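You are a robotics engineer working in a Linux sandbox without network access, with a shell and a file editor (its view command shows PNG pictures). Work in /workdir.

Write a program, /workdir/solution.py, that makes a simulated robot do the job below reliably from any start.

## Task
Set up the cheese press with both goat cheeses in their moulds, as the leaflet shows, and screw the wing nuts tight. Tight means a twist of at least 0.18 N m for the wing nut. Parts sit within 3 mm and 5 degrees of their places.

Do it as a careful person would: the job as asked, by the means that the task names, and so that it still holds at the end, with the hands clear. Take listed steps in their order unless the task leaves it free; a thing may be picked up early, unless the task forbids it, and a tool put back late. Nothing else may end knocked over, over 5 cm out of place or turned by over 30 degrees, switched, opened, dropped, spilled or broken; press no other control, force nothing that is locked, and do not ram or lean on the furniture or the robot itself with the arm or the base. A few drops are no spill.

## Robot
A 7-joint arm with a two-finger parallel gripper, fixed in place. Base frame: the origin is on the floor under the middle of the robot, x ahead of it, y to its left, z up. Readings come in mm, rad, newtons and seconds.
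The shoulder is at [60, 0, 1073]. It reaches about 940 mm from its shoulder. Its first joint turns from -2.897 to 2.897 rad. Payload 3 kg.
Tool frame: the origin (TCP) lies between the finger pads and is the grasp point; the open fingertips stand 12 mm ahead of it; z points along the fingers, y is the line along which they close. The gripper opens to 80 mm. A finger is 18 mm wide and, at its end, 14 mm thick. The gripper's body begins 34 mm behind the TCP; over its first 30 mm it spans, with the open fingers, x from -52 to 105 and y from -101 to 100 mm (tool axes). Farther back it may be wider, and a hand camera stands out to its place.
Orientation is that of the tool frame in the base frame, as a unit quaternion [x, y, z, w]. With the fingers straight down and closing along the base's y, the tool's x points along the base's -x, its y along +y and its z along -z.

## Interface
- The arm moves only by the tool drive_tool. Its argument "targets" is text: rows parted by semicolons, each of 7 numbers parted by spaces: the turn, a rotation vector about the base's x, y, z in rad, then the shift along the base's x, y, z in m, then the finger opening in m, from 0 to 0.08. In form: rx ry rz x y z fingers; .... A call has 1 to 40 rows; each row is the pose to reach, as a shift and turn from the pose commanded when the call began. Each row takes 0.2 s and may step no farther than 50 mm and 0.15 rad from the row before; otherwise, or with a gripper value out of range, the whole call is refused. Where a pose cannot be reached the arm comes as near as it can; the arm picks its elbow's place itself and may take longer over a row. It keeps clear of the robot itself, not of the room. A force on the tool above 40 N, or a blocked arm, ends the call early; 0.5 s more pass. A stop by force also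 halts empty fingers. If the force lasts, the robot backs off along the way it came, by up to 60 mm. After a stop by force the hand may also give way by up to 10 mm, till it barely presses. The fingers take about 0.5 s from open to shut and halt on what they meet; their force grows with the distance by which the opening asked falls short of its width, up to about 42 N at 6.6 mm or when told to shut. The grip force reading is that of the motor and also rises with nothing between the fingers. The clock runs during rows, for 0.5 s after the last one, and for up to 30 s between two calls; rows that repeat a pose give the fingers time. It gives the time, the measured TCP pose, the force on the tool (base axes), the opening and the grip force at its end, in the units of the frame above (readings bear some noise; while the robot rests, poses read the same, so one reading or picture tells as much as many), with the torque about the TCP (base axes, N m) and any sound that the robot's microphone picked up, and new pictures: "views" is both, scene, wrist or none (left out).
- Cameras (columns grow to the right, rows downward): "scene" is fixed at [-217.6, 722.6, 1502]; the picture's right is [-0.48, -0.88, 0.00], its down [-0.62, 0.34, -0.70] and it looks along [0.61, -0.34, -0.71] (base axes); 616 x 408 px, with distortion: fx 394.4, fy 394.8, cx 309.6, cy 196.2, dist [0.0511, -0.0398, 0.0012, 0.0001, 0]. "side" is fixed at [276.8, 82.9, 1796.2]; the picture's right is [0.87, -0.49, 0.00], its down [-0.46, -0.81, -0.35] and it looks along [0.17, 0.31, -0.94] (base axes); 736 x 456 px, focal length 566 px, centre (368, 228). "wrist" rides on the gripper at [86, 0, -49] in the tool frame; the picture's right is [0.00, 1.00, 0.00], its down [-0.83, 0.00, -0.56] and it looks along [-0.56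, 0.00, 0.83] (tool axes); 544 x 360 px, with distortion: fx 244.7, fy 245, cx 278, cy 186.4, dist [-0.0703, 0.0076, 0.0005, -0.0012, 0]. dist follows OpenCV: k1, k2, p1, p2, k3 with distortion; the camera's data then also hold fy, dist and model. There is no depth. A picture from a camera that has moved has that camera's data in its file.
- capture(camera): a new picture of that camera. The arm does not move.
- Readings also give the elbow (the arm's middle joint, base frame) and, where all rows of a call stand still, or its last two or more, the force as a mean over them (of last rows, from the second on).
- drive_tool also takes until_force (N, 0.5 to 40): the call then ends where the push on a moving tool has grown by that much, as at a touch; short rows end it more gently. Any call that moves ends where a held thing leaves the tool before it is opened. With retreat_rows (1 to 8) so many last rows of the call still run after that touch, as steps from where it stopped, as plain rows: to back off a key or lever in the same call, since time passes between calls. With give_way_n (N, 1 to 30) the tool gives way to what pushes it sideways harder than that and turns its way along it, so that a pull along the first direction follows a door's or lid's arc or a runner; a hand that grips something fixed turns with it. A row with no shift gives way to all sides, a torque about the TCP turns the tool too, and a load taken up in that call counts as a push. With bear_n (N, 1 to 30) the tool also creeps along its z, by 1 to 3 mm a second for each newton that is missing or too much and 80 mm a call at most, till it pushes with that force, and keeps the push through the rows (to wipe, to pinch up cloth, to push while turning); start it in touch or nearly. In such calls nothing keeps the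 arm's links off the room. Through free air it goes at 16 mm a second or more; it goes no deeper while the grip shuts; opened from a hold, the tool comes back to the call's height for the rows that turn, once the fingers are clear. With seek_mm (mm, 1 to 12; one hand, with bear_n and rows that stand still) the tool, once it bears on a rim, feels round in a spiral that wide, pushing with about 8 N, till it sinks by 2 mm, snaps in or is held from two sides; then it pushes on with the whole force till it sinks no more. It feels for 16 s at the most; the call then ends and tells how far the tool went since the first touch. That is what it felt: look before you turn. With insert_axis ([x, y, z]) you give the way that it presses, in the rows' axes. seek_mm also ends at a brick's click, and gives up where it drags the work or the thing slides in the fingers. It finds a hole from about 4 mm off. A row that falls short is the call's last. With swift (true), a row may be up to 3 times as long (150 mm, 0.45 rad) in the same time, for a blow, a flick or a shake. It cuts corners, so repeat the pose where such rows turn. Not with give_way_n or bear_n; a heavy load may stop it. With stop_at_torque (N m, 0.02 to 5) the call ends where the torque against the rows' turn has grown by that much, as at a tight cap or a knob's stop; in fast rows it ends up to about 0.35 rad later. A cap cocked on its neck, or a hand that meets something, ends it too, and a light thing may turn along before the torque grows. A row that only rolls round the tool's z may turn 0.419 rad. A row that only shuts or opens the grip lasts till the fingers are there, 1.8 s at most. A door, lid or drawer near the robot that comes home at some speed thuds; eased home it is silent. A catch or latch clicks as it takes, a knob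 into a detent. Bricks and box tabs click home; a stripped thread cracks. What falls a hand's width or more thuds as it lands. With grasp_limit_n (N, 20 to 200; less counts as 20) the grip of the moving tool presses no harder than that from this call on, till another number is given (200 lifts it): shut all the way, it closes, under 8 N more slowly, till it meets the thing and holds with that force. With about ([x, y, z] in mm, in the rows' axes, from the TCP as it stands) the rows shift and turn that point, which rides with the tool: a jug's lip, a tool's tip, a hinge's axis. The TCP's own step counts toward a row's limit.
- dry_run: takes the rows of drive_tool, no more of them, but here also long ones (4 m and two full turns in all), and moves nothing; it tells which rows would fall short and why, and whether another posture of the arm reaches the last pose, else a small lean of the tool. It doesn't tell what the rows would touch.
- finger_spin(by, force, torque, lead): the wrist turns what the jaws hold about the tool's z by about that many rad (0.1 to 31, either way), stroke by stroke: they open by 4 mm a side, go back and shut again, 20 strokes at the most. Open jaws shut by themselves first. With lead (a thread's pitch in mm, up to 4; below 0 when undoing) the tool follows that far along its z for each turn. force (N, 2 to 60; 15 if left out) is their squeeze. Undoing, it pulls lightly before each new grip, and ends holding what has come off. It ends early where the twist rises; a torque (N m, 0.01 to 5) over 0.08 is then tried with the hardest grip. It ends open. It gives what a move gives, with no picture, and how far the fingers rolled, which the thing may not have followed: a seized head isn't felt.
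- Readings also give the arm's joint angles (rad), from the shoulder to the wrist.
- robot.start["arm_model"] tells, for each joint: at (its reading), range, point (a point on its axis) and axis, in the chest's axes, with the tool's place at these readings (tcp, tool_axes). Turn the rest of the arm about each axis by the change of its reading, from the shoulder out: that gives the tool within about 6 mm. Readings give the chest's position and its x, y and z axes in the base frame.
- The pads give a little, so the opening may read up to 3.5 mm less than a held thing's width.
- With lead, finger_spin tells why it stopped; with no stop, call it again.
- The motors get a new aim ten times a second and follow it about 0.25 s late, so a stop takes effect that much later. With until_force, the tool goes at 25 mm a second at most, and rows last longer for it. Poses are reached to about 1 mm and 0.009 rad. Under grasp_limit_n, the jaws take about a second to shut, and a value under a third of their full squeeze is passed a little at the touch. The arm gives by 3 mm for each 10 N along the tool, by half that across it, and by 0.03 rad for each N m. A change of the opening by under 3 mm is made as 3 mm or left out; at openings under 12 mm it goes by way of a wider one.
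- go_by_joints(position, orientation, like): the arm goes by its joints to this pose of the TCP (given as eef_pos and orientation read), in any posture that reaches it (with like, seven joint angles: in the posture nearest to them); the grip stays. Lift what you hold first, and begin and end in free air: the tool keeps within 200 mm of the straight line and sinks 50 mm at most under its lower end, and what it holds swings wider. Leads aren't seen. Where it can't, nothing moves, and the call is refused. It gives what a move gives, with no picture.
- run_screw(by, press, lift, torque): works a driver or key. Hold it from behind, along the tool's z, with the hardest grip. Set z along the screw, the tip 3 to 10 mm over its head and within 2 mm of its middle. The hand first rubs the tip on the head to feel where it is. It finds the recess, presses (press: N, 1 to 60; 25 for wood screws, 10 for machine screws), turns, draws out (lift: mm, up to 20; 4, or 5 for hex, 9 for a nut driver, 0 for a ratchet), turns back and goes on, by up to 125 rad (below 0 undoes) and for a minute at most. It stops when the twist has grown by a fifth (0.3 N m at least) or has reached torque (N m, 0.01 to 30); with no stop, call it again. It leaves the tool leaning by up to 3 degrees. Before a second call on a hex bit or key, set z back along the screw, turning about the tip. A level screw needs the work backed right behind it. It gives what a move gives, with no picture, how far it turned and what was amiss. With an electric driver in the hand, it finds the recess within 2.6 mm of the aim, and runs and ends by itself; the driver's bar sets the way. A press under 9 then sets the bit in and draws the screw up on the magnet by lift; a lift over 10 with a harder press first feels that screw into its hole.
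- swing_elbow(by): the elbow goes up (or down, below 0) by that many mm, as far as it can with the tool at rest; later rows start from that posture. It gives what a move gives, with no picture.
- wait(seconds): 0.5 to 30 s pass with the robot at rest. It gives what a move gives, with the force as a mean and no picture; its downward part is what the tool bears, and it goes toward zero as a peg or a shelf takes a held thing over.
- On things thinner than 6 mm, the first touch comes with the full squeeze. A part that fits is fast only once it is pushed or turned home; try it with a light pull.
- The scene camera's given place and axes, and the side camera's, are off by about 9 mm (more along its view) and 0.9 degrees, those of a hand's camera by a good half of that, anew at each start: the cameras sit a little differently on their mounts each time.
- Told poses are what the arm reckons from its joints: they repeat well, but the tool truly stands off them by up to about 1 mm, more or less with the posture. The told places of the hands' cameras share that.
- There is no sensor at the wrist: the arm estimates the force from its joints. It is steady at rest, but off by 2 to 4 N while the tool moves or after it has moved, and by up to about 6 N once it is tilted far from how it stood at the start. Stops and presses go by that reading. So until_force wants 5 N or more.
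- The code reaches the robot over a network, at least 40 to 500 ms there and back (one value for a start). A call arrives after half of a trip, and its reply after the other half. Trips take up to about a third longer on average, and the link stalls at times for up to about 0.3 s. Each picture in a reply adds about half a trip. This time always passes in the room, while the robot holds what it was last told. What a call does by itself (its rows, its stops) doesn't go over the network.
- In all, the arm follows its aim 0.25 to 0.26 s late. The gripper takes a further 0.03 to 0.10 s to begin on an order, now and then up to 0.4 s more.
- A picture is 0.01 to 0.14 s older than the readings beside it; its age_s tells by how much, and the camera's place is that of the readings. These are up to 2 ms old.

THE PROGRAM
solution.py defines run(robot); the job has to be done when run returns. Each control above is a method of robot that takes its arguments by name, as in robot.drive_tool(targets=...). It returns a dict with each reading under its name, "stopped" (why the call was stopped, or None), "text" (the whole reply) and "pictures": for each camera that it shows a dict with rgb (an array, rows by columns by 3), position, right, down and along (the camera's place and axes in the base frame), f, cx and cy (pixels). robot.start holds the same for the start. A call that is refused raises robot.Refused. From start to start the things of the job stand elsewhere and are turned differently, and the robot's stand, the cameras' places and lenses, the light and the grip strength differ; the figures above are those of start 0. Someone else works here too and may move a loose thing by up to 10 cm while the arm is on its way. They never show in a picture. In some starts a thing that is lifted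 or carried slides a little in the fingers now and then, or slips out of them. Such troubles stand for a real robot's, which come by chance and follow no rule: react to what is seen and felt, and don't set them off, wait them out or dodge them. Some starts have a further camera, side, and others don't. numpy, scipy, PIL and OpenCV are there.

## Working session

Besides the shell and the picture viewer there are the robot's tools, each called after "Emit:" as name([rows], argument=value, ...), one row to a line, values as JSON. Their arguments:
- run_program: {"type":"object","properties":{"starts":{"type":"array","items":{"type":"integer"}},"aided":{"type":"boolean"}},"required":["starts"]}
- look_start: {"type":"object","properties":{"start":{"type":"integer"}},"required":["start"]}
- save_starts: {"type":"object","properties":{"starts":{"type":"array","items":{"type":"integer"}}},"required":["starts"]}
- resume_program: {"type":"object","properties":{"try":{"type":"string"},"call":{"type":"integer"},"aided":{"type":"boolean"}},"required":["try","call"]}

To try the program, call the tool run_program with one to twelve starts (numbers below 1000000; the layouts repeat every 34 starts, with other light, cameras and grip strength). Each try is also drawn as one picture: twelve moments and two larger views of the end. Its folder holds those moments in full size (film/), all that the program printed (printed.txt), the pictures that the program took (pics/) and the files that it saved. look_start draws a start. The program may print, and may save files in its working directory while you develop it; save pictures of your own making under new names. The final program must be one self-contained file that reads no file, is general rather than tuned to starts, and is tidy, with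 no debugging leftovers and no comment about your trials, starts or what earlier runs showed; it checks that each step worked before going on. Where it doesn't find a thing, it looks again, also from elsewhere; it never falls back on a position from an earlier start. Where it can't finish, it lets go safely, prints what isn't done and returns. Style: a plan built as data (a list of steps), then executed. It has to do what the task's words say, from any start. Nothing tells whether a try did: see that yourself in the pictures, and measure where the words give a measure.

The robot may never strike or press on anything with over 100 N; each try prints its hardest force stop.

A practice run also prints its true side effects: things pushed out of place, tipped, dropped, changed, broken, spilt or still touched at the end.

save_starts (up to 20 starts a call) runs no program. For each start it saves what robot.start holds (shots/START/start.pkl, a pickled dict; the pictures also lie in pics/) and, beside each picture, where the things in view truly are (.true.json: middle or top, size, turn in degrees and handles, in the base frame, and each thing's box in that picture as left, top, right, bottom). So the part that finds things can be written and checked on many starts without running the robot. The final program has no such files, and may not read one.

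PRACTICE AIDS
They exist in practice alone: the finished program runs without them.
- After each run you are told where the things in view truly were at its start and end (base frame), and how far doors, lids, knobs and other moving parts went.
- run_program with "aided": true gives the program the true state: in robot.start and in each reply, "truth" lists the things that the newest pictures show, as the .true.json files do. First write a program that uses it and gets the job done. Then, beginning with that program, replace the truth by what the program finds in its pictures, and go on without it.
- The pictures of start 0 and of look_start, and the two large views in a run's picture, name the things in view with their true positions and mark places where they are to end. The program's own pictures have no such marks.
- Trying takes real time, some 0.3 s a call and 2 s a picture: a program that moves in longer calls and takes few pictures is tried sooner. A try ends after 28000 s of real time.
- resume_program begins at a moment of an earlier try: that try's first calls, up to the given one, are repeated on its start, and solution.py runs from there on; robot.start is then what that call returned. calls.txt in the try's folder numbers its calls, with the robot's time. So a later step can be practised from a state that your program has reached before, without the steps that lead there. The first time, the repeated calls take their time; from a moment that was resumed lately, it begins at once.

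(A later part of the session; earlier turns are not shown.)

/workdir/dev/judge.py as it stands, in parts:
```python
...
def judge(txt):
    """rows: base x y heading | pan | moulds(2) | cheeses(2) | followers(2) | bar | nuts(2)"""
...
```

Emit:
run_program(starts=[214,215,216,217,218,219,220,221,222,223,224,225])

```text
start 214: the program ran to its end; ended at 846 s after 300 calls; force stops 0; side effects: none; picture: runs/061_start214/film.png
truly, at the start (base frame, mm): cheese press base middle [596.0, -26.0, 802.0], turned -92.0 degrees; whey pan middle [521.0, 257.0, 757.0], turned -65.0 degrees; cheese mould middle [679.0, 333.0, 775.0], turned 1.0 degrees; fresh goat cheese middle [556.0, -240.0, 765.0], turned -90.0 degrees; wooden follower middle [627.0, -224.0, 768.0], turned -112.0 degrees; cheese mould middle [669.0, 225.0, 775.0], turned -48.0 degrees; fresh goat cheese middle [703.0, -232.0, 765.0], turned 92.0 degrees; wooden follower middle [639.0, -330.0, 768.0], turned -90.0 degrees; pressure bar middle [736.0, 255.0, 763.0], turned -90.0 degrees; wing nut middle [709.0, -337.0, 757.0], turned 171.0 degrees; wing nut middle [510.0, -392.0, 749.0], turned 133.0 degrees; curd board middle [631.0, -285.0, 744.0], turned -90.0 degrees
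truly, at the end (base frame, mm): cheese press base middle [595.0, -26.0, 802.0], turned -92.0 degrees; whey pan middle [595.0, -25.0, 764.0], turned -92.0 degrees; cheese mould middle [593.0, -68.0, 786.0], turned 72.0 degrees; fresh goat cheese middle [595.0, 17.0, 780.0], turned 166.0 degrees; wooden follower middle [596.0, 18.0, 817.0], turned 124.0 degrees; cheese mould middle [596.0, 17.0, 786.0], turned -61.0 degrees; fresh goat cheese middle [592.0, -68.0, 780.0], turned -149.0 degrees; wooden follower middle [592.0, -68.0, 817.0], turned 73.0 degrees; pressure bar middle [595.0, -26.0, 844.0], turned 88.0 degrees; wing nut middle [591.0, -128.0, 862.0], turned 177.0 degrees; wing nut middle [599.0, 76.0, 863.0], turned -118.0 degrees; cheese press leaflet middle [883.0, -3.0, 873.0], turned -91.0 degrees; mould board middle [641.0, 255.0, 748.0], turned -90.0 degrees; curd board middle [630.0, -285.0, 744.0], turned -90.0 degrees
The nut stuck 4 mm above its place.
The nut took a twist of 0.45 N m.
The nut took a twist of 0.42 N m.
The press is set up and both nuts are tight.

start 215: the program ran to its end; ended at 1234 s after 386 calls; force stops 0; side effects: none; picture: runs/061_start215/film.png
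truly, at the start (base frame, mm): cheese press base middle [581.0, 71.0, 802.0], turned -86.0 degrees; whey pan middle [521.0, 341.0, 757.0], turned -161.0 degrees; cheese mould middle [659.0, 410.0, 775.0], turned -90.0 degrees; fresh goat cheese middle [556.0, -140.0, 765.0], turned -90.0 degrees; wooden follower middle [639.0, -140.0, 768.0], turned -90.0 degrees; cheese mould middle [659.0, 300.0, 775.0], turned -90.0 degrees; fresh goat cheese middle [556.0, -230.0, 765.0], turned -90.0 degrees; wooden follower middle [670.0, -288.0, 766.0], turned -146.0 degrees; pressure bar middle [780.0, 425.0, 751.0], turned 92.0 degrees; wing nut middle [742.0, -102.0, 757.0], turned 57.0 degrees; wing nut middle [742.0, -247.0, 757.0], turned -179.0 degrees; curd board middle [631.0, -185.0, 744.0], turned -90.0 degrees
truly, at the end (base frame, mm): cheese press base middle [581.0, 71.0, 802.0], turned -86.0 degrees; whey pan middle [581.0, 71.0, 764.0], turned 94.0 degrees; cheese mould middle [583.0, 29.0, 786.0], turned -20.0 degrees; fresh goat cheese middle [583.0, 29.0, 780.0], turned 58.0 degrees; wooden follower middle [578.0, 112.0, 817.0], turned 5.0 degrees; cheese mould middle [578.0, 113.0, 786.0], turned -120.0 degrees; fresh goat cheese middle [577.0, 114.0, 780.0], turned -54.0 degrees; wooden follower middle [584.0, 29.0, 817.0], turned -110.0 degrees; pressure bar middle [582.0, 70.0, 844.0], turned 94.0 degrees; wing nut middle [573.0, 172.0, 864.0], turned -178.0 degrees; wing nut middle [588.0, -31.0, 862.0], turned 144.0 degrees; cheese press leaflet middle [897.0, 44.0, 873.0], turned -92.0 degrees; mould board middle [641.0, 356.0, 748.0], turned -90.0 degrees; curd board middle [631.0, -185.0, 744.0], turned -90.0 degrees
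Trying to put a cheese into the left mould: the cheese is not where it was.
Looking for the cheese again.
Moving the bar to where it can be taken.
Looking for the bar again.
Moving the bar to where it can be taken.
Looking for the bar again.
Moving the bar to where it can be taken.
Moving the bar to where it can be taken.
The nut took a twist of 0.44 N m.
The nut took a twist of 0.46 N m.
The press is set up and both nuts are tight.

start 216: the program ran to its end; ended at 1111 s after 378 calls; force stops 0; side effects: none; picture: runs/061_start216/film.png
truly, at the start (base frame, mm): cheese press base middle [378.0, 552.0, 802.0], turned -43.0 degrees; whey pan middle [155.0, 662.0, 757.0], turned -99.0 degrees; cheese mould middle [100.0, 806.0, 775.0], turned -40.0 degrees; fresh goat cheese middle [492.0, 365.0, 765.0], turned -45.0 degrees; wooden follower middle [551.0, 424.0, 768.0], turned -45.0 degrees; cheese mould middle [254.0, 749.0, 775.0], turned -45.0 degrees; fresh goat cheese middle [556.0, 301.0, 765.0], turned -45.0 degrees; wooden follower middle [635.0, 367.0, 768.0], turned 19.0 degrees; pressure bar middle [269.0, 842.0, 763.0], turned -45.0 degrees; wing nut middle [601.0, 210.0, 749.0], turned -170.0 degrees; wing nut middle [731.0, 414.0, 749.0], turned 145.0 degrees; mould board middle [202.0, 775.0, 748.0], turned -45.0 degrees; curd board middle [577.0, 386.0, 744.0], turned -45.0 degrees
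truly, at the end (base frame, mm): cheese press base middle [378.0, 552.0, 802.0], turned -43.0 degrees; whey pan middle [378.0, 553.0, 764.0], turned -43.0 degrees; cheese mould middle [347.0, 580.0, 786.0], turned -24.0 degrees; fresh goat cheese middle [346.0, 582.0, 780.0], turned 142.0 degrees; wooden follower middle [348.0, 580.0, 817.0], turned -16.0 degrees; cheese mould middle [408.0, 524.0, 786.0], turned 39.0 degrees; fresh goat cheese middle [409.0, 522.0, 780.0], turned 92.0 degrees; wooden follower middle [410.0, 524.0, 817.0], turned 165.0 degrees; pressure bar middle [379.0, 552.0, 844.0], turned -43.0 degrees; wing nut middle [303.0, 621.0, 864.0], turned -81.0 degrees; wing nut middle [453.0, 482.0, 862.0], turned 58.0 degrees; cheese press leaflet middle [596.0, 744.0, 873.0], turned -47.0 degrees; mould board middle [203.0, 776.0, 748.0], turned -45.0 degrees; curd board middle [576.0, 386.0, 744.0], turned -45.0 degrees
Trying to stand the left mould in the pan: the hand was stopped on its way (stopped in row 4: the held thing left the tool; the commanded pose is now the measured one).
Looking for the mould again.
Trying to set a wing nut on the right rod: the hand was stopped on its way (stopped in row 18: the held thing left the tool; the commanded pose is now the measured one).
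Looking for the nut again.
Trying to set a wing nut on the right rod: the hand was stopped on its way (stopped in row 6: the held thing left the tool; the commanded pose is now the measured one).
Looking for the nut again.
The nut took a twist of 0.42 N m.
The nut took a twist of 0.47 N m.
The press is set up and both nuts are tight.

start 217: the program ran to its end; ended at 865 s after 295 calls; force stops 0; side effects: none; picture: runs/061_start217/film.png
truly, at the start (base frame, mm): cheese press base middle [595.0, -88.0, 802.0], turned -93.0 degrees; whey pan middle [518.0, 231.0, 757.0], turned 157.0 degrees; cheese mould middle [653.0, 288.0, 775.0], turned 6.0 degrees; fresh goat cheese middle [556.0, -290.0, 765.0], turned -90.0 degrees; wooden follower middle [639.0, -290.0, 768.0], turned -90.0 degrees; cheese mould middle [659.0, 150.0, 775.0], turned -90.0 degrees; fresh goat cheese middle [556.0, -380.0, 765.0], turned -90.0 degrees; wooden follower middle [617.0, -395.0, 768.0], turned 3.0 degrees; pressure bar middle [741.0, 181.0, 763.0], turned -91.0 degrees; wing nut middle [704.0, -254.0, 757.0], turned -97.0 degrees; wing nut middle [762.0, -250.0, 752.0], turned -95.0 degrees; curd board middle [631.0, -335.0, 744.0], turned -90.0 degrees
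truly, at the end (base frame, mm): cheese press base middle [595.0, -88.0, 802.0], turned -93.0 degrees; whey pan middle [595.0, -88.0, 764.0], turned 87.0 degrees; cheese mould middle [593.0, -130.0, 786.0], turned 22.0 degrees; fresh goat cheese middle [598.0, -46.0, 780.0], turned -96.0 degrees; wooden follower middle [597.0, -46.0, 817.0], turned -121.0 degrees; cheese mould middle [596.0, -46.0, 786.0], turned -177.0 degrees; fresh goat cheese middle [593.0, -131.0, 780.0], turned 61.0 degrees; wooden follower middle [593.0, -130.0, 817.0], turned 161.0 degrees; pressure bar middle [596.0, -89.0, 844.0], turned -93.0 degrees; wing nut middle [600.0, 13.0, 863.0], turned -81.0 degrees; wing nut middle [590.0, -190.0, 863.0], turned -43.0 degrees; cheese press leaflet middle [893.0, -86.0, 873.0], turned -86.0 degrees; curd board middle [633.0, -326.0, 744.0], turned -90.0 degrees; mould board middle [641.0, 205.0, 748.0], turned -90.0 degrees
The nut took a twist of 0.46 N m.
The nut took a twist of 0.48 N m.
The press is set up and both nuts are tight.

start 218: the program ran to its end; ended at 832 s after 307 calls; force stops 0; side effects: none; picture: runs/061_start218/film.png
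truly, at the start (base frame, mm): cheese press base middle [580.0, -84.0, 802.0], turned -93.0 degrees; whey pan middle [521.0, 163.0, 757.0], turned 65.0 degrees; cheese mould middle [661.0, 274.0, 775.0], turned -92.0 degrees; fresh goat cheese middle [556.0, -290.0, 765.0], turned -90.0 degrees; wooden follower middle [624.0, -291.0, 768.0], turned -159.0 degrees; cheese mould middle [644.0, 195.0, 775.0], turned 145.0 degrees; fresh goat cheese middle [733.0, -283.0, 765.0], turned 175.0 degrees; wooden follower middle [644.0, -371.0, 768.0], turned 90.0 degrees; pressure bar middle [736.0, 216.0, 763.0], turned -92.0 degrees; wing nut middle [565.0, -442.0, 749.0], turned -171.0 degrees; wing nut middle [732.0, -399.0, 757.0], turned -138.0 degrees; curd board middle [631.0, -335.0, 744.0], turned -90.0 degrees
truly, at the end (base frame, mm): cheese press base middle [579.0, -84.0, 802.0], turned -93.0 degrees; whey pan middle [580.0, -84.0, 764.0], turned 87.0 degrees; cheese mould middle [578.0, -126.0, 786.0], turned -112.0 degrees; fresh goat cheese middle [582.0, -43.0, 780.0], turned -84.0 degrees; wooden follower middle [583.0, -42.0, 817.0], turned -134.0 degrees; cheese mould middle [583.0, -42.0, 786.0], turned 41.0 degrees; fresh goat cheese middle [578.0, -126.0, 780.0], turned -100.0 degrees; wooden follower middle [578.0, -127.0, 817.0], turned -123.0 degrees; pressure bar middle [580.0, -84.0, 844.0], turned -94.0 degrees; wing nut middle [586.0, 18.0, 863.0], turned -120.0 degrees; wing nut middle [573.0, -186.0, 863.0], turned -86.0 degrees; cheese press leaflet middle [903.0, -39.0, 873.0], turned -90.0 degrees; mould board middle [641.0, 219.0, 748.0], turned -92.0 degrees; curd board middle [632.0, -334.0, 744.0], turned -90.0 degrees
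The nut took a twist of 0.42 N m.
The nut took a twist of 0.53 N m.
The press is set up and both nuts are tight.

start 219: the program ran to its end; ended at 1051 s after 363 calls; force stops 0; side effects: none; picture: runs/061_start219/film.png
truly, at the start (base frame, mm): cheese press base middle [513.0, 405.0, 802.0], turned -42.0 degrees; whey pan middle [231.0, 593.0, 757.0], turned 119.0 degrees; cheese mould middle [332.0, 652.0, 775.0], turned 125.0 degrees; fresh goat cheese middle [634.0, 223.0, 765.0], turned -45.0 degrees; wooden follower middle [739.0, 260.0, 768.0], turned 7.0 degrees; cheese mould middle [282.0, 723.0, 775.0], turned -64.0 degrees; fresh goat cheese middle [697.0, 160.0, 765.0], turned -45.0 degrees; wooden follower middle [774.0, 180.0, 768.0], turned 106.0 degrees; pressure bar middle [411.0, 701.0, 763.0], turned -45.0 degrees; wing nut middle [661.0, 318.0, 757.0], turned 49.0 degrees; wing nut middle [818.0, 322.0, 749.0], turned -117.0 degrees; curd board middle [718.0, 245.0, 744.0], turned -45.0 degrees
truly, at the end (base frame, mm): cheese press base middle [512.0, 405.0, 802.0], turned -42.0 degrees; whey pan middle [514.0, 405.0, 764.0], turned 138.0 degrees; cheese mould middle [482.0, 433.0, 786.0], turned 91.0 degrees; fresh goat cheese middle [482.0, 433.0, 780.0], turned -150.0 degrees; wooden follower middle [481.0, 434.0, 817.0], turned -89.0 degrees; cheese mould middle [544.0, 378.0, 786.0], turned -25.0 degrees; fresh goat cheese middle [544.0, 379.0, 780.0], turned 23.0 degrees; wooden follower middle [545.0, 377.0, 816.0], turned -163.0 degrees; pressure bar middle [512.0, 405.0, 843.0], turned -42.0 degrees; wing nut middle [436.0, 473.0, 863.0], turned 59.0 degrees; wing nut middle [589.0,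 337.0, 862.0], turned 94.0 degrees; curd board middle [718.0, 245.0, 744.0], turned -45.0 degrees; cheese press leaflet middle [696.0, 655.0, 873.0], turned -49.0 degrees; mould board middle [344.0, 634.0, 748.0], turned -45.0 degrees
Trying to put a cheese into the right mould: the cheese is not where it was.
Looking for the cheese again.
Looking for the nut again.
Trying to set a wing nut on the right rod: the hand was stopped on its way (stopped in row 18: the held thing left the tool; the commanded pose is now the measured one).
Looking for the nut again.
The nut took a twist of 0.42 N m.
The nut took a twist of 0.42 N m.
The press is set up and both nuts are tight.

start 220: the program ran to its end; ended at 930 s after 323 calls; force stops 0; side effects: none; picture: runs/061_start220/film.png
truly, at the start (base frame, mm): cheese press base middle [611.0, -137.0, 802.0], turned -98.0 degrees; whey pan middle [607.0, 73.0, 757.0], turned 175.0 degrees; cheese mould middle [625.0, 187.0, 775.0], turned -170.0 degrees; fresh goat cheese middle [556.0, -340.0, 765.0], turned -90.0 degrees; wooden follower middle [657.0, -329.0, 768.0], turned -47.0 degrees; cheese mould middle [623.0, 303.0, 773.0], turned -118.0 degrees; fresh goat cheese middle [556.0, -430.0, 765.0], turned -90.0 degrees; wooden follower middle [639.0, -430.0, 768.0], turned -90.0 degrees; pressure bar middle [737.0, 162.0, 763.0], turned -90.0 degrees; wing nut middle [717.0, -430.0, 757.0], turned 134.0 degrees; wing nut middle [737.0, -306.0, 757.0], turned -74.0 degrees; mould board middle [642.0, 161.0, 748.0], turned -90.0 degrees
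truly, at the end (base frame, mm): cheese press base middle [610.0, -137.0, 802.0], turned -98.0 degrees; whey pan middle [610.0, -136.0, 764.0], turned -97.0 degrees; cheese mould middle [615.0, -94.0, 786.0], turned 45.0 degrees; fresh goat cheese middle [615.0, -94.0, 780.0], turned -78.0 degrees; wooden follower middle [616.0, -94.0, 817.0], turned -13.0 degrees; cheese mould middle [605.0, -178.0, 786.0], turned 100.0 degrees; fresh goat cheese middle [605.0, -178.0, 780.0], turned -14.0 degrees; wooden follower middle [605.0, -179.0, 817.0], turned 55.0 degrees; pressure bar middle [611.0, -137.0, 844.0], turned -98.0 degrees; wing nut middle [596.0, -238.0, 862.0], turned 116.0 degrees; wing nut middle [623.0, -35.0, 863.0], turned 157.0 degrees; cheese press leaflet middle [898.0, -149.0, 873.0], turned -90.0 degrees; curd board middle [631.0, -385.0, 744.0], turned -90.0 degrees; mould board middle [642.0, 161.0, 748.0], turned -90.0 degrees
The nut took a twist of 0.51 N m.
The nut took a twist of 0.45 N m.
The press is set up and both nuts are tight.

start 221: the program ran to its end; ended at 1184 s after 404 calls; force stops 0; side effects: none; picture: runs/061_start221/film.png
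truly, at the start (base frame, mm): cheese press base middle [467.0, 425.0, 802.0], turned -45.0 degrees; whey pan middle [253.0, 553.0, 757.0], turned 114.0 degrees; cheese mould middle [266.0, 722.0, 775.0], turned -44.0 degrees; fresh goat cheese middle [638.0, 392.0, 761.0], turned -141.0 degrees; wooden follower middle [738.0, 382.0, 768.0], turned -34.0 degrees; cheese mould middle [356.0, 628.0, 775.0], turned -64.0 degrees; fresh goat cheese middle [662.0, 195.0, 765.0], turned -45.0 degrees; wooden follower middle [718.0, 268.0, 768.0], turned 165.0 degrees; pressure bar middle [313.0, 764.0, 763.0], turned 134.0 degrees; wing nut middle [809.0, 335.0, 749.0], turned -13.0 degrees; wing nut middle [645.0, 291.0, 757.0], turned 132.0 degrees; curd board middle [683.0, 280.0, 744.0], turned -45.0 degrees
truly, at the end (base frame, mm): cheese press base middle [469.0, 428.0, 802.0], turned -47.0 degrees; whey pan middle [469.0, 429.0, 764.0], turned 133.0 degrees; cheese mould middle [499.0, 399.0, 786.0], turned -119.0 degrees; fresh goat cheese middle [497.0, 399.0, 780.0], turned -22.0 degrees; wooden follower middle [499.0, 399.0, 817.0], turned -11.0 degrees; cheese mould middle [440.0, 460.0, 786.0], turned -75.0 degrees; fresh goat cheese middle [440.0, 459.0, 780.0], turned 37.0 degrees; wooden follower middle [441.0, 459.0, 817.0], turned -160.0 degrees; pressure bar middle [470.0, 429.0, 844.0], turned 133.0 degrees; wing nut middle [538.0, 354.0, 863.0], turned -125.0 degrees; wing nut middle [399.0, 503.0, 863.0], turned 54.0 degrees; curd board middle [684.0, 279.0, 744.0], turned -45.0 degrees; cheese press leaflet middle [645.0, 700.0, 873.0], turned -47.0 degrees
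Trying to put a cheese into the right mould: the cheese is not where it was.
Looking for the cheese again.
Looking for the nut again.
Trying to set a wing nut on the left rod: the nut did not come up as it was held.
Looking for the nut again.
Trying to set a wing nut on the left rod: the nut did not come up as it was held.
Looking for the nut again.
Trying to set a wing nut on the left rod: the nut did not come up as it was held.
The nut took a twist of 0.49 N m.
The nut took a twist of 0.57 N m.
The press is set up and both nuts are tight.

start 222: the program ran to its end; ended at 1092 s after 352 calls; force stops 0; side effects: none; picture: runs/061_start222/film.png
truly, at the start (base frame, mm): cheese press base middle [543.0, 100.0, 802.0], turned -92.0 degrees; whey pan middle [467.0, 320.0, 757.0], turned 161.0 degrees; cheese mould middle [591.0, 534.0, 775.0], turned -162.0 degrees; fresh goat cheese middle [506.0, -90.0, 765.0], turned -90.0 degrees; wooden follower middle [679.0, -107.0, 768.0], turned -14.0 degrees; cheese mould middle [620.0, 375.0, 775.0], turned 1.0 degrees; fresh goat cheese middle [592.0, -172.0, 765.0], turned -155.0 degrees; wooden follower middle [579.0, -80.0, 768.0], turned -54.0 degrees; pressure bar middle [686.0, 405.0, 763.0], turned -90.0 degrees; wing nut middle [655.0, -28.0, 750.0], turned 131.0 degrees; wing nut middle [660.0, -291.0, 749.0], turned 102.0 degrees; mould board middle [591.0, 405.0, 748.0], turned -90.0 degrees
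truly, at the end (base frame, mm): cheese press base middle [541.0, 100.0, 802.0], turned -91.0 degrees; whey pan middle [542.0, 100.0, 764.0], turned -91.0 degrees; cheese mould middle [542.0, 142.0, 786.0], turned 51.0 degrees; fresh goat cheese middle [543.0, 143.0, 780.0], turned -71.0 degrees; wooden follower middle [541.0, 59.0, 817.0], turned 100.0 degrees; cheese mould middle [541.0, 58.0, 786.0], turned 2.0 degrees; fresh goat cheese middle [540.0, 58.0, 780.0], turned 154.0 degrees; wooden follower middle [543.0, 142.0, 817.0], turned 91.0 degrees; pressure bar middle [542.0, 100.0, 844.0], turned -91.0 degrees; wing nut middle [540.0, -2.0, 862.0], turned -170.0 degrees; wing nut middle [542.0, 202.0, 864.0], turned 5.0 degrees; cheese press leaflet middle [849.0, 127.0, 873.0], turned -87.0 degrees; curd board middle [581.0, -135.0, 744.0], turned -90.0 degrees; mould board middle [591.0, 405.0, 748.0], turned -90.0 degrees
Trying to stand the left mould in the pan: the mould did not come up as it was held.
Looking for the mould again.
Trying to set a wing nut on the left rod: the nut left the fingers short of its place.
Looking for the nut again.
The nut took a twist of 0.47 N m.
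The nut took a twist of 0.45 N m.
The press is set up and both nuts are tight.

start 223: the program ran to its end; ended at 1468 s after 403 calls; force stops 0; side effects: none; picture: runs/061_start223/film.png
truly, at the start (base frame, mm): cheese press base middle [561.0, 363.0, 802.0], turned -41.0 degrees; whey pan middle [326.0, 471.0, 757.0], turned -62.0 degrees; cheese mould middle [354.0, 622.0, 775.0], turned -99.0 degrees; fresh goat cheese middle [669.0, 188.0, 765.0], turned -45.0 degrees; wooden follower middle [776.0, 235.0, 768.0], turned -21.0 degrees; cheese mould middle [467.0, 534.0, 775.0], turned 98.0 degrees; fresh goat cheese middle [733.0, 124.0, 765.0], turned -45.0 degrees; wooden follower middle [872.0, 175.0, 765.0], turned -69.0 degrees; pressure bar middle [465.0, 661.0, 763.0], turned -41.0 degrees; wing nut middle [825.0, 127.0, 749.0], turned 114.0 degrees; wing nut middle [909.0, 239.0, 749.0], turned -27.0 degrees
truly, at the end (base frame, mm): cheese press base middle [560.0, 363.0, 802.0], turned -41.0 degrees; whey pan middle [561.0, 364.0, 764.0], turned -41.0 degrees; cheese mould middle [592.0, 337.0, 786.0], turned -38.0 degrees; fresh goat cheese middle [527.0, 391.0, 780.0], turned -39.0 degrees; wooden follower middle [528.0, 391.0, 817.0], turned -144.0 degrees; cheese mould middle [528.0, 391.0, 786.0], turned 41.0 degrees; fresh goat cheese middle [592.0, 339.0, 780.0], turned -19.0 degrees; wooden follower middle [592.0, 338.0, 817.0], turned 22.0 degrees; pressure bar middle [564.0, 371.0, 854.0], turned -36.0 degrees; wing nut middle [483.0, 431.0, 871.0], turned 53.0 degrees; wing nut middle [725.0, 184.0, 760.0], turned -143.0 degrees; mould board middle [374.0, 600.0, 748.0], turned -46.0 degrees
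Trying to put a follower on the right cheese: the hand was stopped on its way (stopped in row 6: the held thing left the tool; the commanded pose is now the measured one).
Looking for the follower again.
The follower stuck 6 mm above its place.
The follower stuck 7 mm above its place.
The follower stuck 6 mm above its place.
The follower stuck 5 mm above its place.
The follower stuck 4 mm above its place.
The follower stuck 3 mm above its place.
Trying to put a follower on the right cheese: the follower does not go down into its place.
Looking for the follower again.
Trying to set a wing nut on the right rod: the fingers met something on their way down to the nut.
Moving the nut to where it can be taken.
Looking for the nut again.
Trying to set a wing nut on the right rod: the hand was stopped on its way (stopped in row 36: the held thing left the tool; the commanded pose is now the measured one).
Looking for the nut again.
Trying to set a wing nut on the right rod: the bar is not where it was.
Looking for the bar again.
Trying to set a wing nut on the right rod: the bar is nowhere to be seen within reach.
Looking for the bar again.
Trying to set a wing nut on the right rod: what looked like the bar is not it.
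Looking for the bar again.
Moving the bar to where it can be taken.
Trying to set a wing nut on the right rod: the bar is not where it was.
Looking for the bar again.
Trying to set a wing nut on the right rod: what looked like the bar is not it.
Looking for the bar again.
Trying to set a wing nut on the right rod: what looked like the bar is not it.
Not done: set a wing nut on the right rod; run the left nut down to the bar; run the right nut down to the bar; tighten the right nut; tighten the left nut; check the finished press

start 224: the program ran to its end; ended at 954 s after 333 calls; force stops 1, the hardest at 65 N; side effects: none; picture: runs/061_start224/film.png
truly, at the start (base frame, mm): cheese press base middle [600.0, -25.0, 802.0], turned -90.0 degrees; whey pan middle [501.0, 206.0, 756.0], turned 176.0 degrees; cheese mould middle [659.0, 310.0, 775.0], turned -90.0 degrees; fresh goat cheese middle [556.0, -240.0, 765.0], turned -90.0 degrees; wooden follower middle [748.0, -172.0, 764.0], turned -177.0 degrees; cheese mould middle [663.0, 219.0, 775.0], turned -26.0 degrees; fresh goat cheese middle [625.0, -368.0, 765.0], turned 139.0 degrees; wooden follower middle [675.0, -268.0, 768.0], turned 92.0 degrees; pressure bar middle [777.0, 331.0, 754.0], turned 112.0 degrees; wing nut middle [619.0, -188.0, 756.0], turned 120.0 degrees; wing nut middle [710.0, -352.0, 757.0], turned -60.0 degrees; curd board middle [631.0, -285.0, 744.0], turned -90.0 degrees
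truly, at the end (base frame, mm): cheese press base middle [600.0, -25.0, 802.0], turned -90.0 degrees; whey pan middle [601.0, -25.0, 764.0], turned 90.0 degrees; cheese mould middle [601.0, 16.0, 786.0], turned 92.0 degrees; fresh goat cheese middle [600.0, 16.0, 780.0], turned 133.0 degrees; wooden follower middle [602.0, -68.0, 817.0], turned -98.0 degrees; cheese mould middle [601.0, -68.0, 786.0], turned -4.0 degrees; fresh goat cheese middle [601.0, -69.0, 780.0], turned -13.0 degrees; wooden follower middle [601.0, 16.0, 817.0], turned 121.0 degrees; pressure bar middle [601.0, -25.0, 844.0], turned -90.0 degrees; wing nut middle [600.0, -127.0, 862.0], turned 21.0 degrees; wing nut middle [600.0, 77.0, 863.0], turned 66.0 degrees; cheese press leaflet middle [895.0, -26.0, 873.0], turned -90.0 degrees; mould board middle [641.0, 255.0, 748.0], turned -90.0 degrees; curd board middle [631.0, -285.0, 744.0], turned -90.0 degrees
Trying to stand the left mould in the pan: the hand was stopped on its way (stopped in row 16: the held thing left the tool; the commanded pose is now the measured one).
Looking for the mould again.
Trying to set a wing nut on the left rod: the hand was stopped on its way (stopped in row 22: the force on the tool passed its limit at 65 N (the readings are from after the stop); the commanded pose is now the measured one).
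Looking for the nut again.
The nut took a twist of 0.42 N m.
The nut took a twist of 0.45 N m.
The press is set up and both nuts are tight.

start 225: the program ran to its end; ended at 923 s after 321 calls; force stops 0; side effects: none; picture: runs/061_start225/film.png
truly, at the start (base frame, mm): cheese press base middle [538.0, -179.0, 802.0], turned -85.0 degrees; whey pan middle [451.0, 65.0, 756.0], turned 35.0 degrees; cheese mould middle [582.0, 233.0, 775.0], turned -3.0 degrees; fresh goat cheese middle [506.0, -390.0, 765.0], turned -90.0 degrees; wooden follower middle [589.0, -390.0, 768.0], turned -90.0 degrees; cheese mould middle [609.0, 50.0, 775.0], turned -90.0 degrees; fresh goat cheese middle [506.0, -480.0, 765.0], turned -90.0 degrees; wooden follower middle [610.0, -521.0, 768.0], turned 51.0 degrees; pressure bar middle [686.0, 105.0, 763.0], turned -90.0 degrees; wing nut middle [658.0, -357.0, 757.0], turned -149.0 degrees; wing nut middle [687.0, -528.0, 757.0], turned -45.0 degrees; mould board middle [591.0, 105.0, 748.0], turned -90.0 degrees
truly, at the end (base frame, mm): cheese press base middle [538.0, -179.0, 802.0], turned -85.0 degrees; whey pan middle [539.0, -180.0, 764.0], turned -85.0 degrees; cheese mould middle [542.0, -221.0, 786.0], turned 93.0 degrees; fresh goat cheese middle [535.0, -137.0, 780.0], turned 143.0 degrees; wooden follower middle [534.0, -137.0, 817.0], turned -108.0 degrees; cheese mould middle [535.0, -137.0, 786.0], turned -120.0 degrees; fresh goat cheese middle [543.0, -222.0, 780.0], turned -55.0 degrees; wooden follower middle [542.0, -221.0, 817.0], turned 63.0 degrees; pressure bar middle [539.0, -179.0, 844.0], turned -85.0 degrees; wing nut middle [529.0, -77.0, 863.0], turned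 2.0 degrees; wing nut middle [547.0, -281.0, 862.0], turned -147.0 degrees; cheese press leaflet middle [857.0, -189.0, 873.0], turned -90.0 degrees; curd board middle [582.0, -434.0, 744.0], turned -90.0 degrees; mould board middle [591.0, 105.0, 748.0], turned -90.0 degrees
The nut took a twist of 0.53 N m.
The nut took a twist of 0.45 N m.
The press is set up and both nuts are tight.
```

```bash
cd /workdir && ls && cat dev/judge.py && cmp solution.py tmp/solution_061.py && wc -l solution.py src/*
```

```text
build.sh
cover.sh
dev
mk.sh
mkfull.sh
mkrest.sh
pics
runs
shots
solution.py
src
start0
tmp
import numpy as np,sys
def judge(txt):
    """rows: base x y heading | pan | moulds(2) | cheeses(2) | followers(2) | bar | nuts(2)"""
    R=[]
    for line in txt.strip().splitlines():
        name,rest=line.split(':'); v=np.array(rest.split(),float); a=np.radians(v[2]); P=v[3:].reshape(-1,2)
        b=(v[:2]+P[-1]+P[-2])/3
        u=np.array([np.cos(a),np.sin(a)]); n=P[-1]-P[-2]; n/=np.linalg.norm(n); n*=np.sign(n@u); u=(u+2*n)/np.linalg.norm(u+2*n); w=np.array([-u[1],u[0]])
        E=np.array([min([[(p-b)@u-s,(p-b)@w] for s in (0,42,-42,102,-102)],key=np.linalg.norm) for p in P]); R.append(E)
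        print(name,'max %.1f'%np.linalg.norm(E,axis=1).max(),np.round(np.linalg.norm(E,axis=1),1))
    R=np.array(R)
    for k,s in dict(pan=[0],mould=[1,2],cheese=[3,4],follower=[5,6],bar=[7]).items():
        e=R[:,s].reshape(-1,2); print(k,'mean',e.mean(0).round(2),'sd',e.std(0).round(2))
    return R
  1956 solution.py
   161 src/a_geom.py
   221 src/b_view.py
    66 src/c_shapes.py
   201 src/d_find.py
   158 src/e_arm.py
   144 src/f_room.py
   255 src/g_bench.py
   102 src/h_grips.py
   334 src/i_moves.py
    88 src/j_screw.py
   180 src/k_job.py
    46 src/z_run.py
  3912 total
```

```bash
cd /workdir && cat > tmp/j061.py <<'E'
import sys; sys.path.insert(0,'dev')
from judge import judge
judge("""214: 595 -26 -92 595 -25 593 -68 596 17 595 17 592 -68 596 18 592 -68 595 -26 591 -128 599 76
215: 581 71 -86 581 71 583 29 578 113 583 29 577 114 578 112 584 29 582 70 573 172 588 -31
216: 378 552 -43 378 553 347 580 408 524 346 582 409 522 348 580 410 524 379 552 303 621 453 482
217: 595 -88 -93 595 -88 593 -130 596 -46 598 -46 593 -131 597 -46 593 -130 596 -89 600 13 590 -190
218: 579 -84 -93 580 -84 578 -126 583 -42 582 -43 578 -126 583 -42 578 -127 580 -84 586 18 573 -186
219: 512 405 -42 514 405 482 433 544 378 482 433 544 379 481 434 545 377 512 405 436 473 589 337
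220: 610 -137 -98 610 -136 615 -94 605 -178 615 -94 605 -178 616 -94 605 -179 611 -137 596 -238 623 -35
221: 469 428 -47 469 429 499 399 440 460 497 399 440 459 499 399 441 459 470 429 538 354 399 503
222: 541 100 -91 542 100 542 142 541 58 543 143 540 58 541 59 543 142 542 100 540 -2 542 202
224: 600 -25 -90 601 -25 601 16 601 -68 600 16 601 -69 602 -68 601 16 601 -25 600 -127 600 77
225: 538 -179 -85 539 -180 542 -221 535 -137 535 -137 543 -222 534 -137 542 -221 539 -179 529 -77 547 -281""")
E
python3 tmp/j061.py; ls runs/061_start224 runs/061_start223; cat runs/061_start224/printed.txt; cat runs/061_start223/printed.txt
```

```text
214 max 2.1 [1.  0.4 1.2 1.9 1.4 2.1 1.4 0.  0.2 0.2]
215 max 1.6 [0.5 0.7 0.6 0.7 1.6 0.7 0.4 1.5 0.5 0.1]
216 max 2.1 [1.3 0.3 1.2 2.1 1.1 0.8 1.5 1.1 0.3 0.4]
217 max 1.2 [0.3 0.3 1.2 1.  0.7 0.4 0.3 1.2 0.6 0.2]
218 max 1.6 [0.7 1.2 1.2 0.9 1.2 1.2 1.6 0.7 0.6 0.3]
219 max 2.0 [1.7 1.  1.  1.  2.  1.  1.3 0.3 0.3 0.6]
220 max 1.4 [0.7 1.1 1.  1.1 1.  1.3 1.2 1.4 0.3 0.7]
221 max 2.2 [0.7 2.2 1.  1.4 0.1 2.2 1.  1.5 0.4 0.1]
222 max 1.8 [1.  0.5 0.5 1.8 0.5 1.1 1.5 1.  0.3 0.3]
224 max 2.2 [1.  1.4 1.4 1.  2.2 2.2 1.4 1.  0.  0. ]
225 max 1.8 [1.4 0.4 0.7 0.7 1.8 0.4 0.4 1.  0.4 0.4]
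pan mean [-0.11  0.63] sd [0.69 0.4 ]
mould mean [-0.14  0.4 ] sd [0.56 0.75]
cheese mean [-0.11  0.24] sd [0.99 0.88]
follower mean [0.06 0.63] sd [0.77 0.82]
bar mean [0.2  0.86] sd [0.31 0.5 ]
runs/061_start223:
calls.txt
film
film.png
pics
printed.txt
solution.py

runs/061_start224:
calls.txt
film
film.png
pics
printed.txt
solution.py
Trying to stand the left mould in the pan: the hand was stopped on its way (stopped in row 16: the held thing left the tool; the commanded pose is now the measured one).
Looking for the mould again.
Trying to set a wing nut on the left rod: the hand was stopped on its way (stopped in row 22: the force on the tool passed its limit at 65 N (the readings are from after the stop); the commanded pose is now the measured one).
Looking for the nut again.
The nut took a twist of 0.42 N m.
The nut took a twist of 0.45 N m.
The press is set up and both nuts are tight.
Trying to put a follower on the right cheese: the hand was stopped on its way (stopped in row 6: the held thing left the tool; the commanded pose is now the measured one).
Looking for the follower again.
The follower stuck 6 mm above its place.
The follower stuck 7 mm above its place.
The follower stuck 6 mm above its place.
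The follower stuck 5 mm above its place.
The follower stuck 4 mm above its place.
The follower stuck 3 mm above its place.
Trying to put a follower on the right cheese: the follower does not go down into its place.
Looking for the follower again.
Trying to set a wing nut on the right rod: the fingers met something on their way down to the nut.
Moving the nut to where it can be taken.
Looking for the nut again.
Trying to set a wing nut on the right rod: the hand was stopped on its way (stopped in row 36: the held thing left the tool; the commanded pose is now the measured one).
Looking for the nut again.
Trying to set a wing nut on the right rod: the bar is not where it was.
Looking for the bar again.
Trying to set a wing nut on the right rod: the bar is nowhere to be seen within reach.
Looking for the bar again.
Trying to set a wing nut on the right rod: what looked like the bar is not it.
Looking for the bar again.
Moving the bar to where it can be taken.
Trying to set a wing nut on the right rod: the bar is not where it was.
Looking for the bar again.
Trying to set a wing nut on the right rod: what looked like the bar is not it.
Looking for the bar again.
Trying to set a wing nut on the right rod: what looked like the bar is not it.
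Not done: set a wing nut on the right rod; run the left nut down to the bar; run the right nut down to the bar; tighten the right nut; tighten the left nut; check the finished press
```

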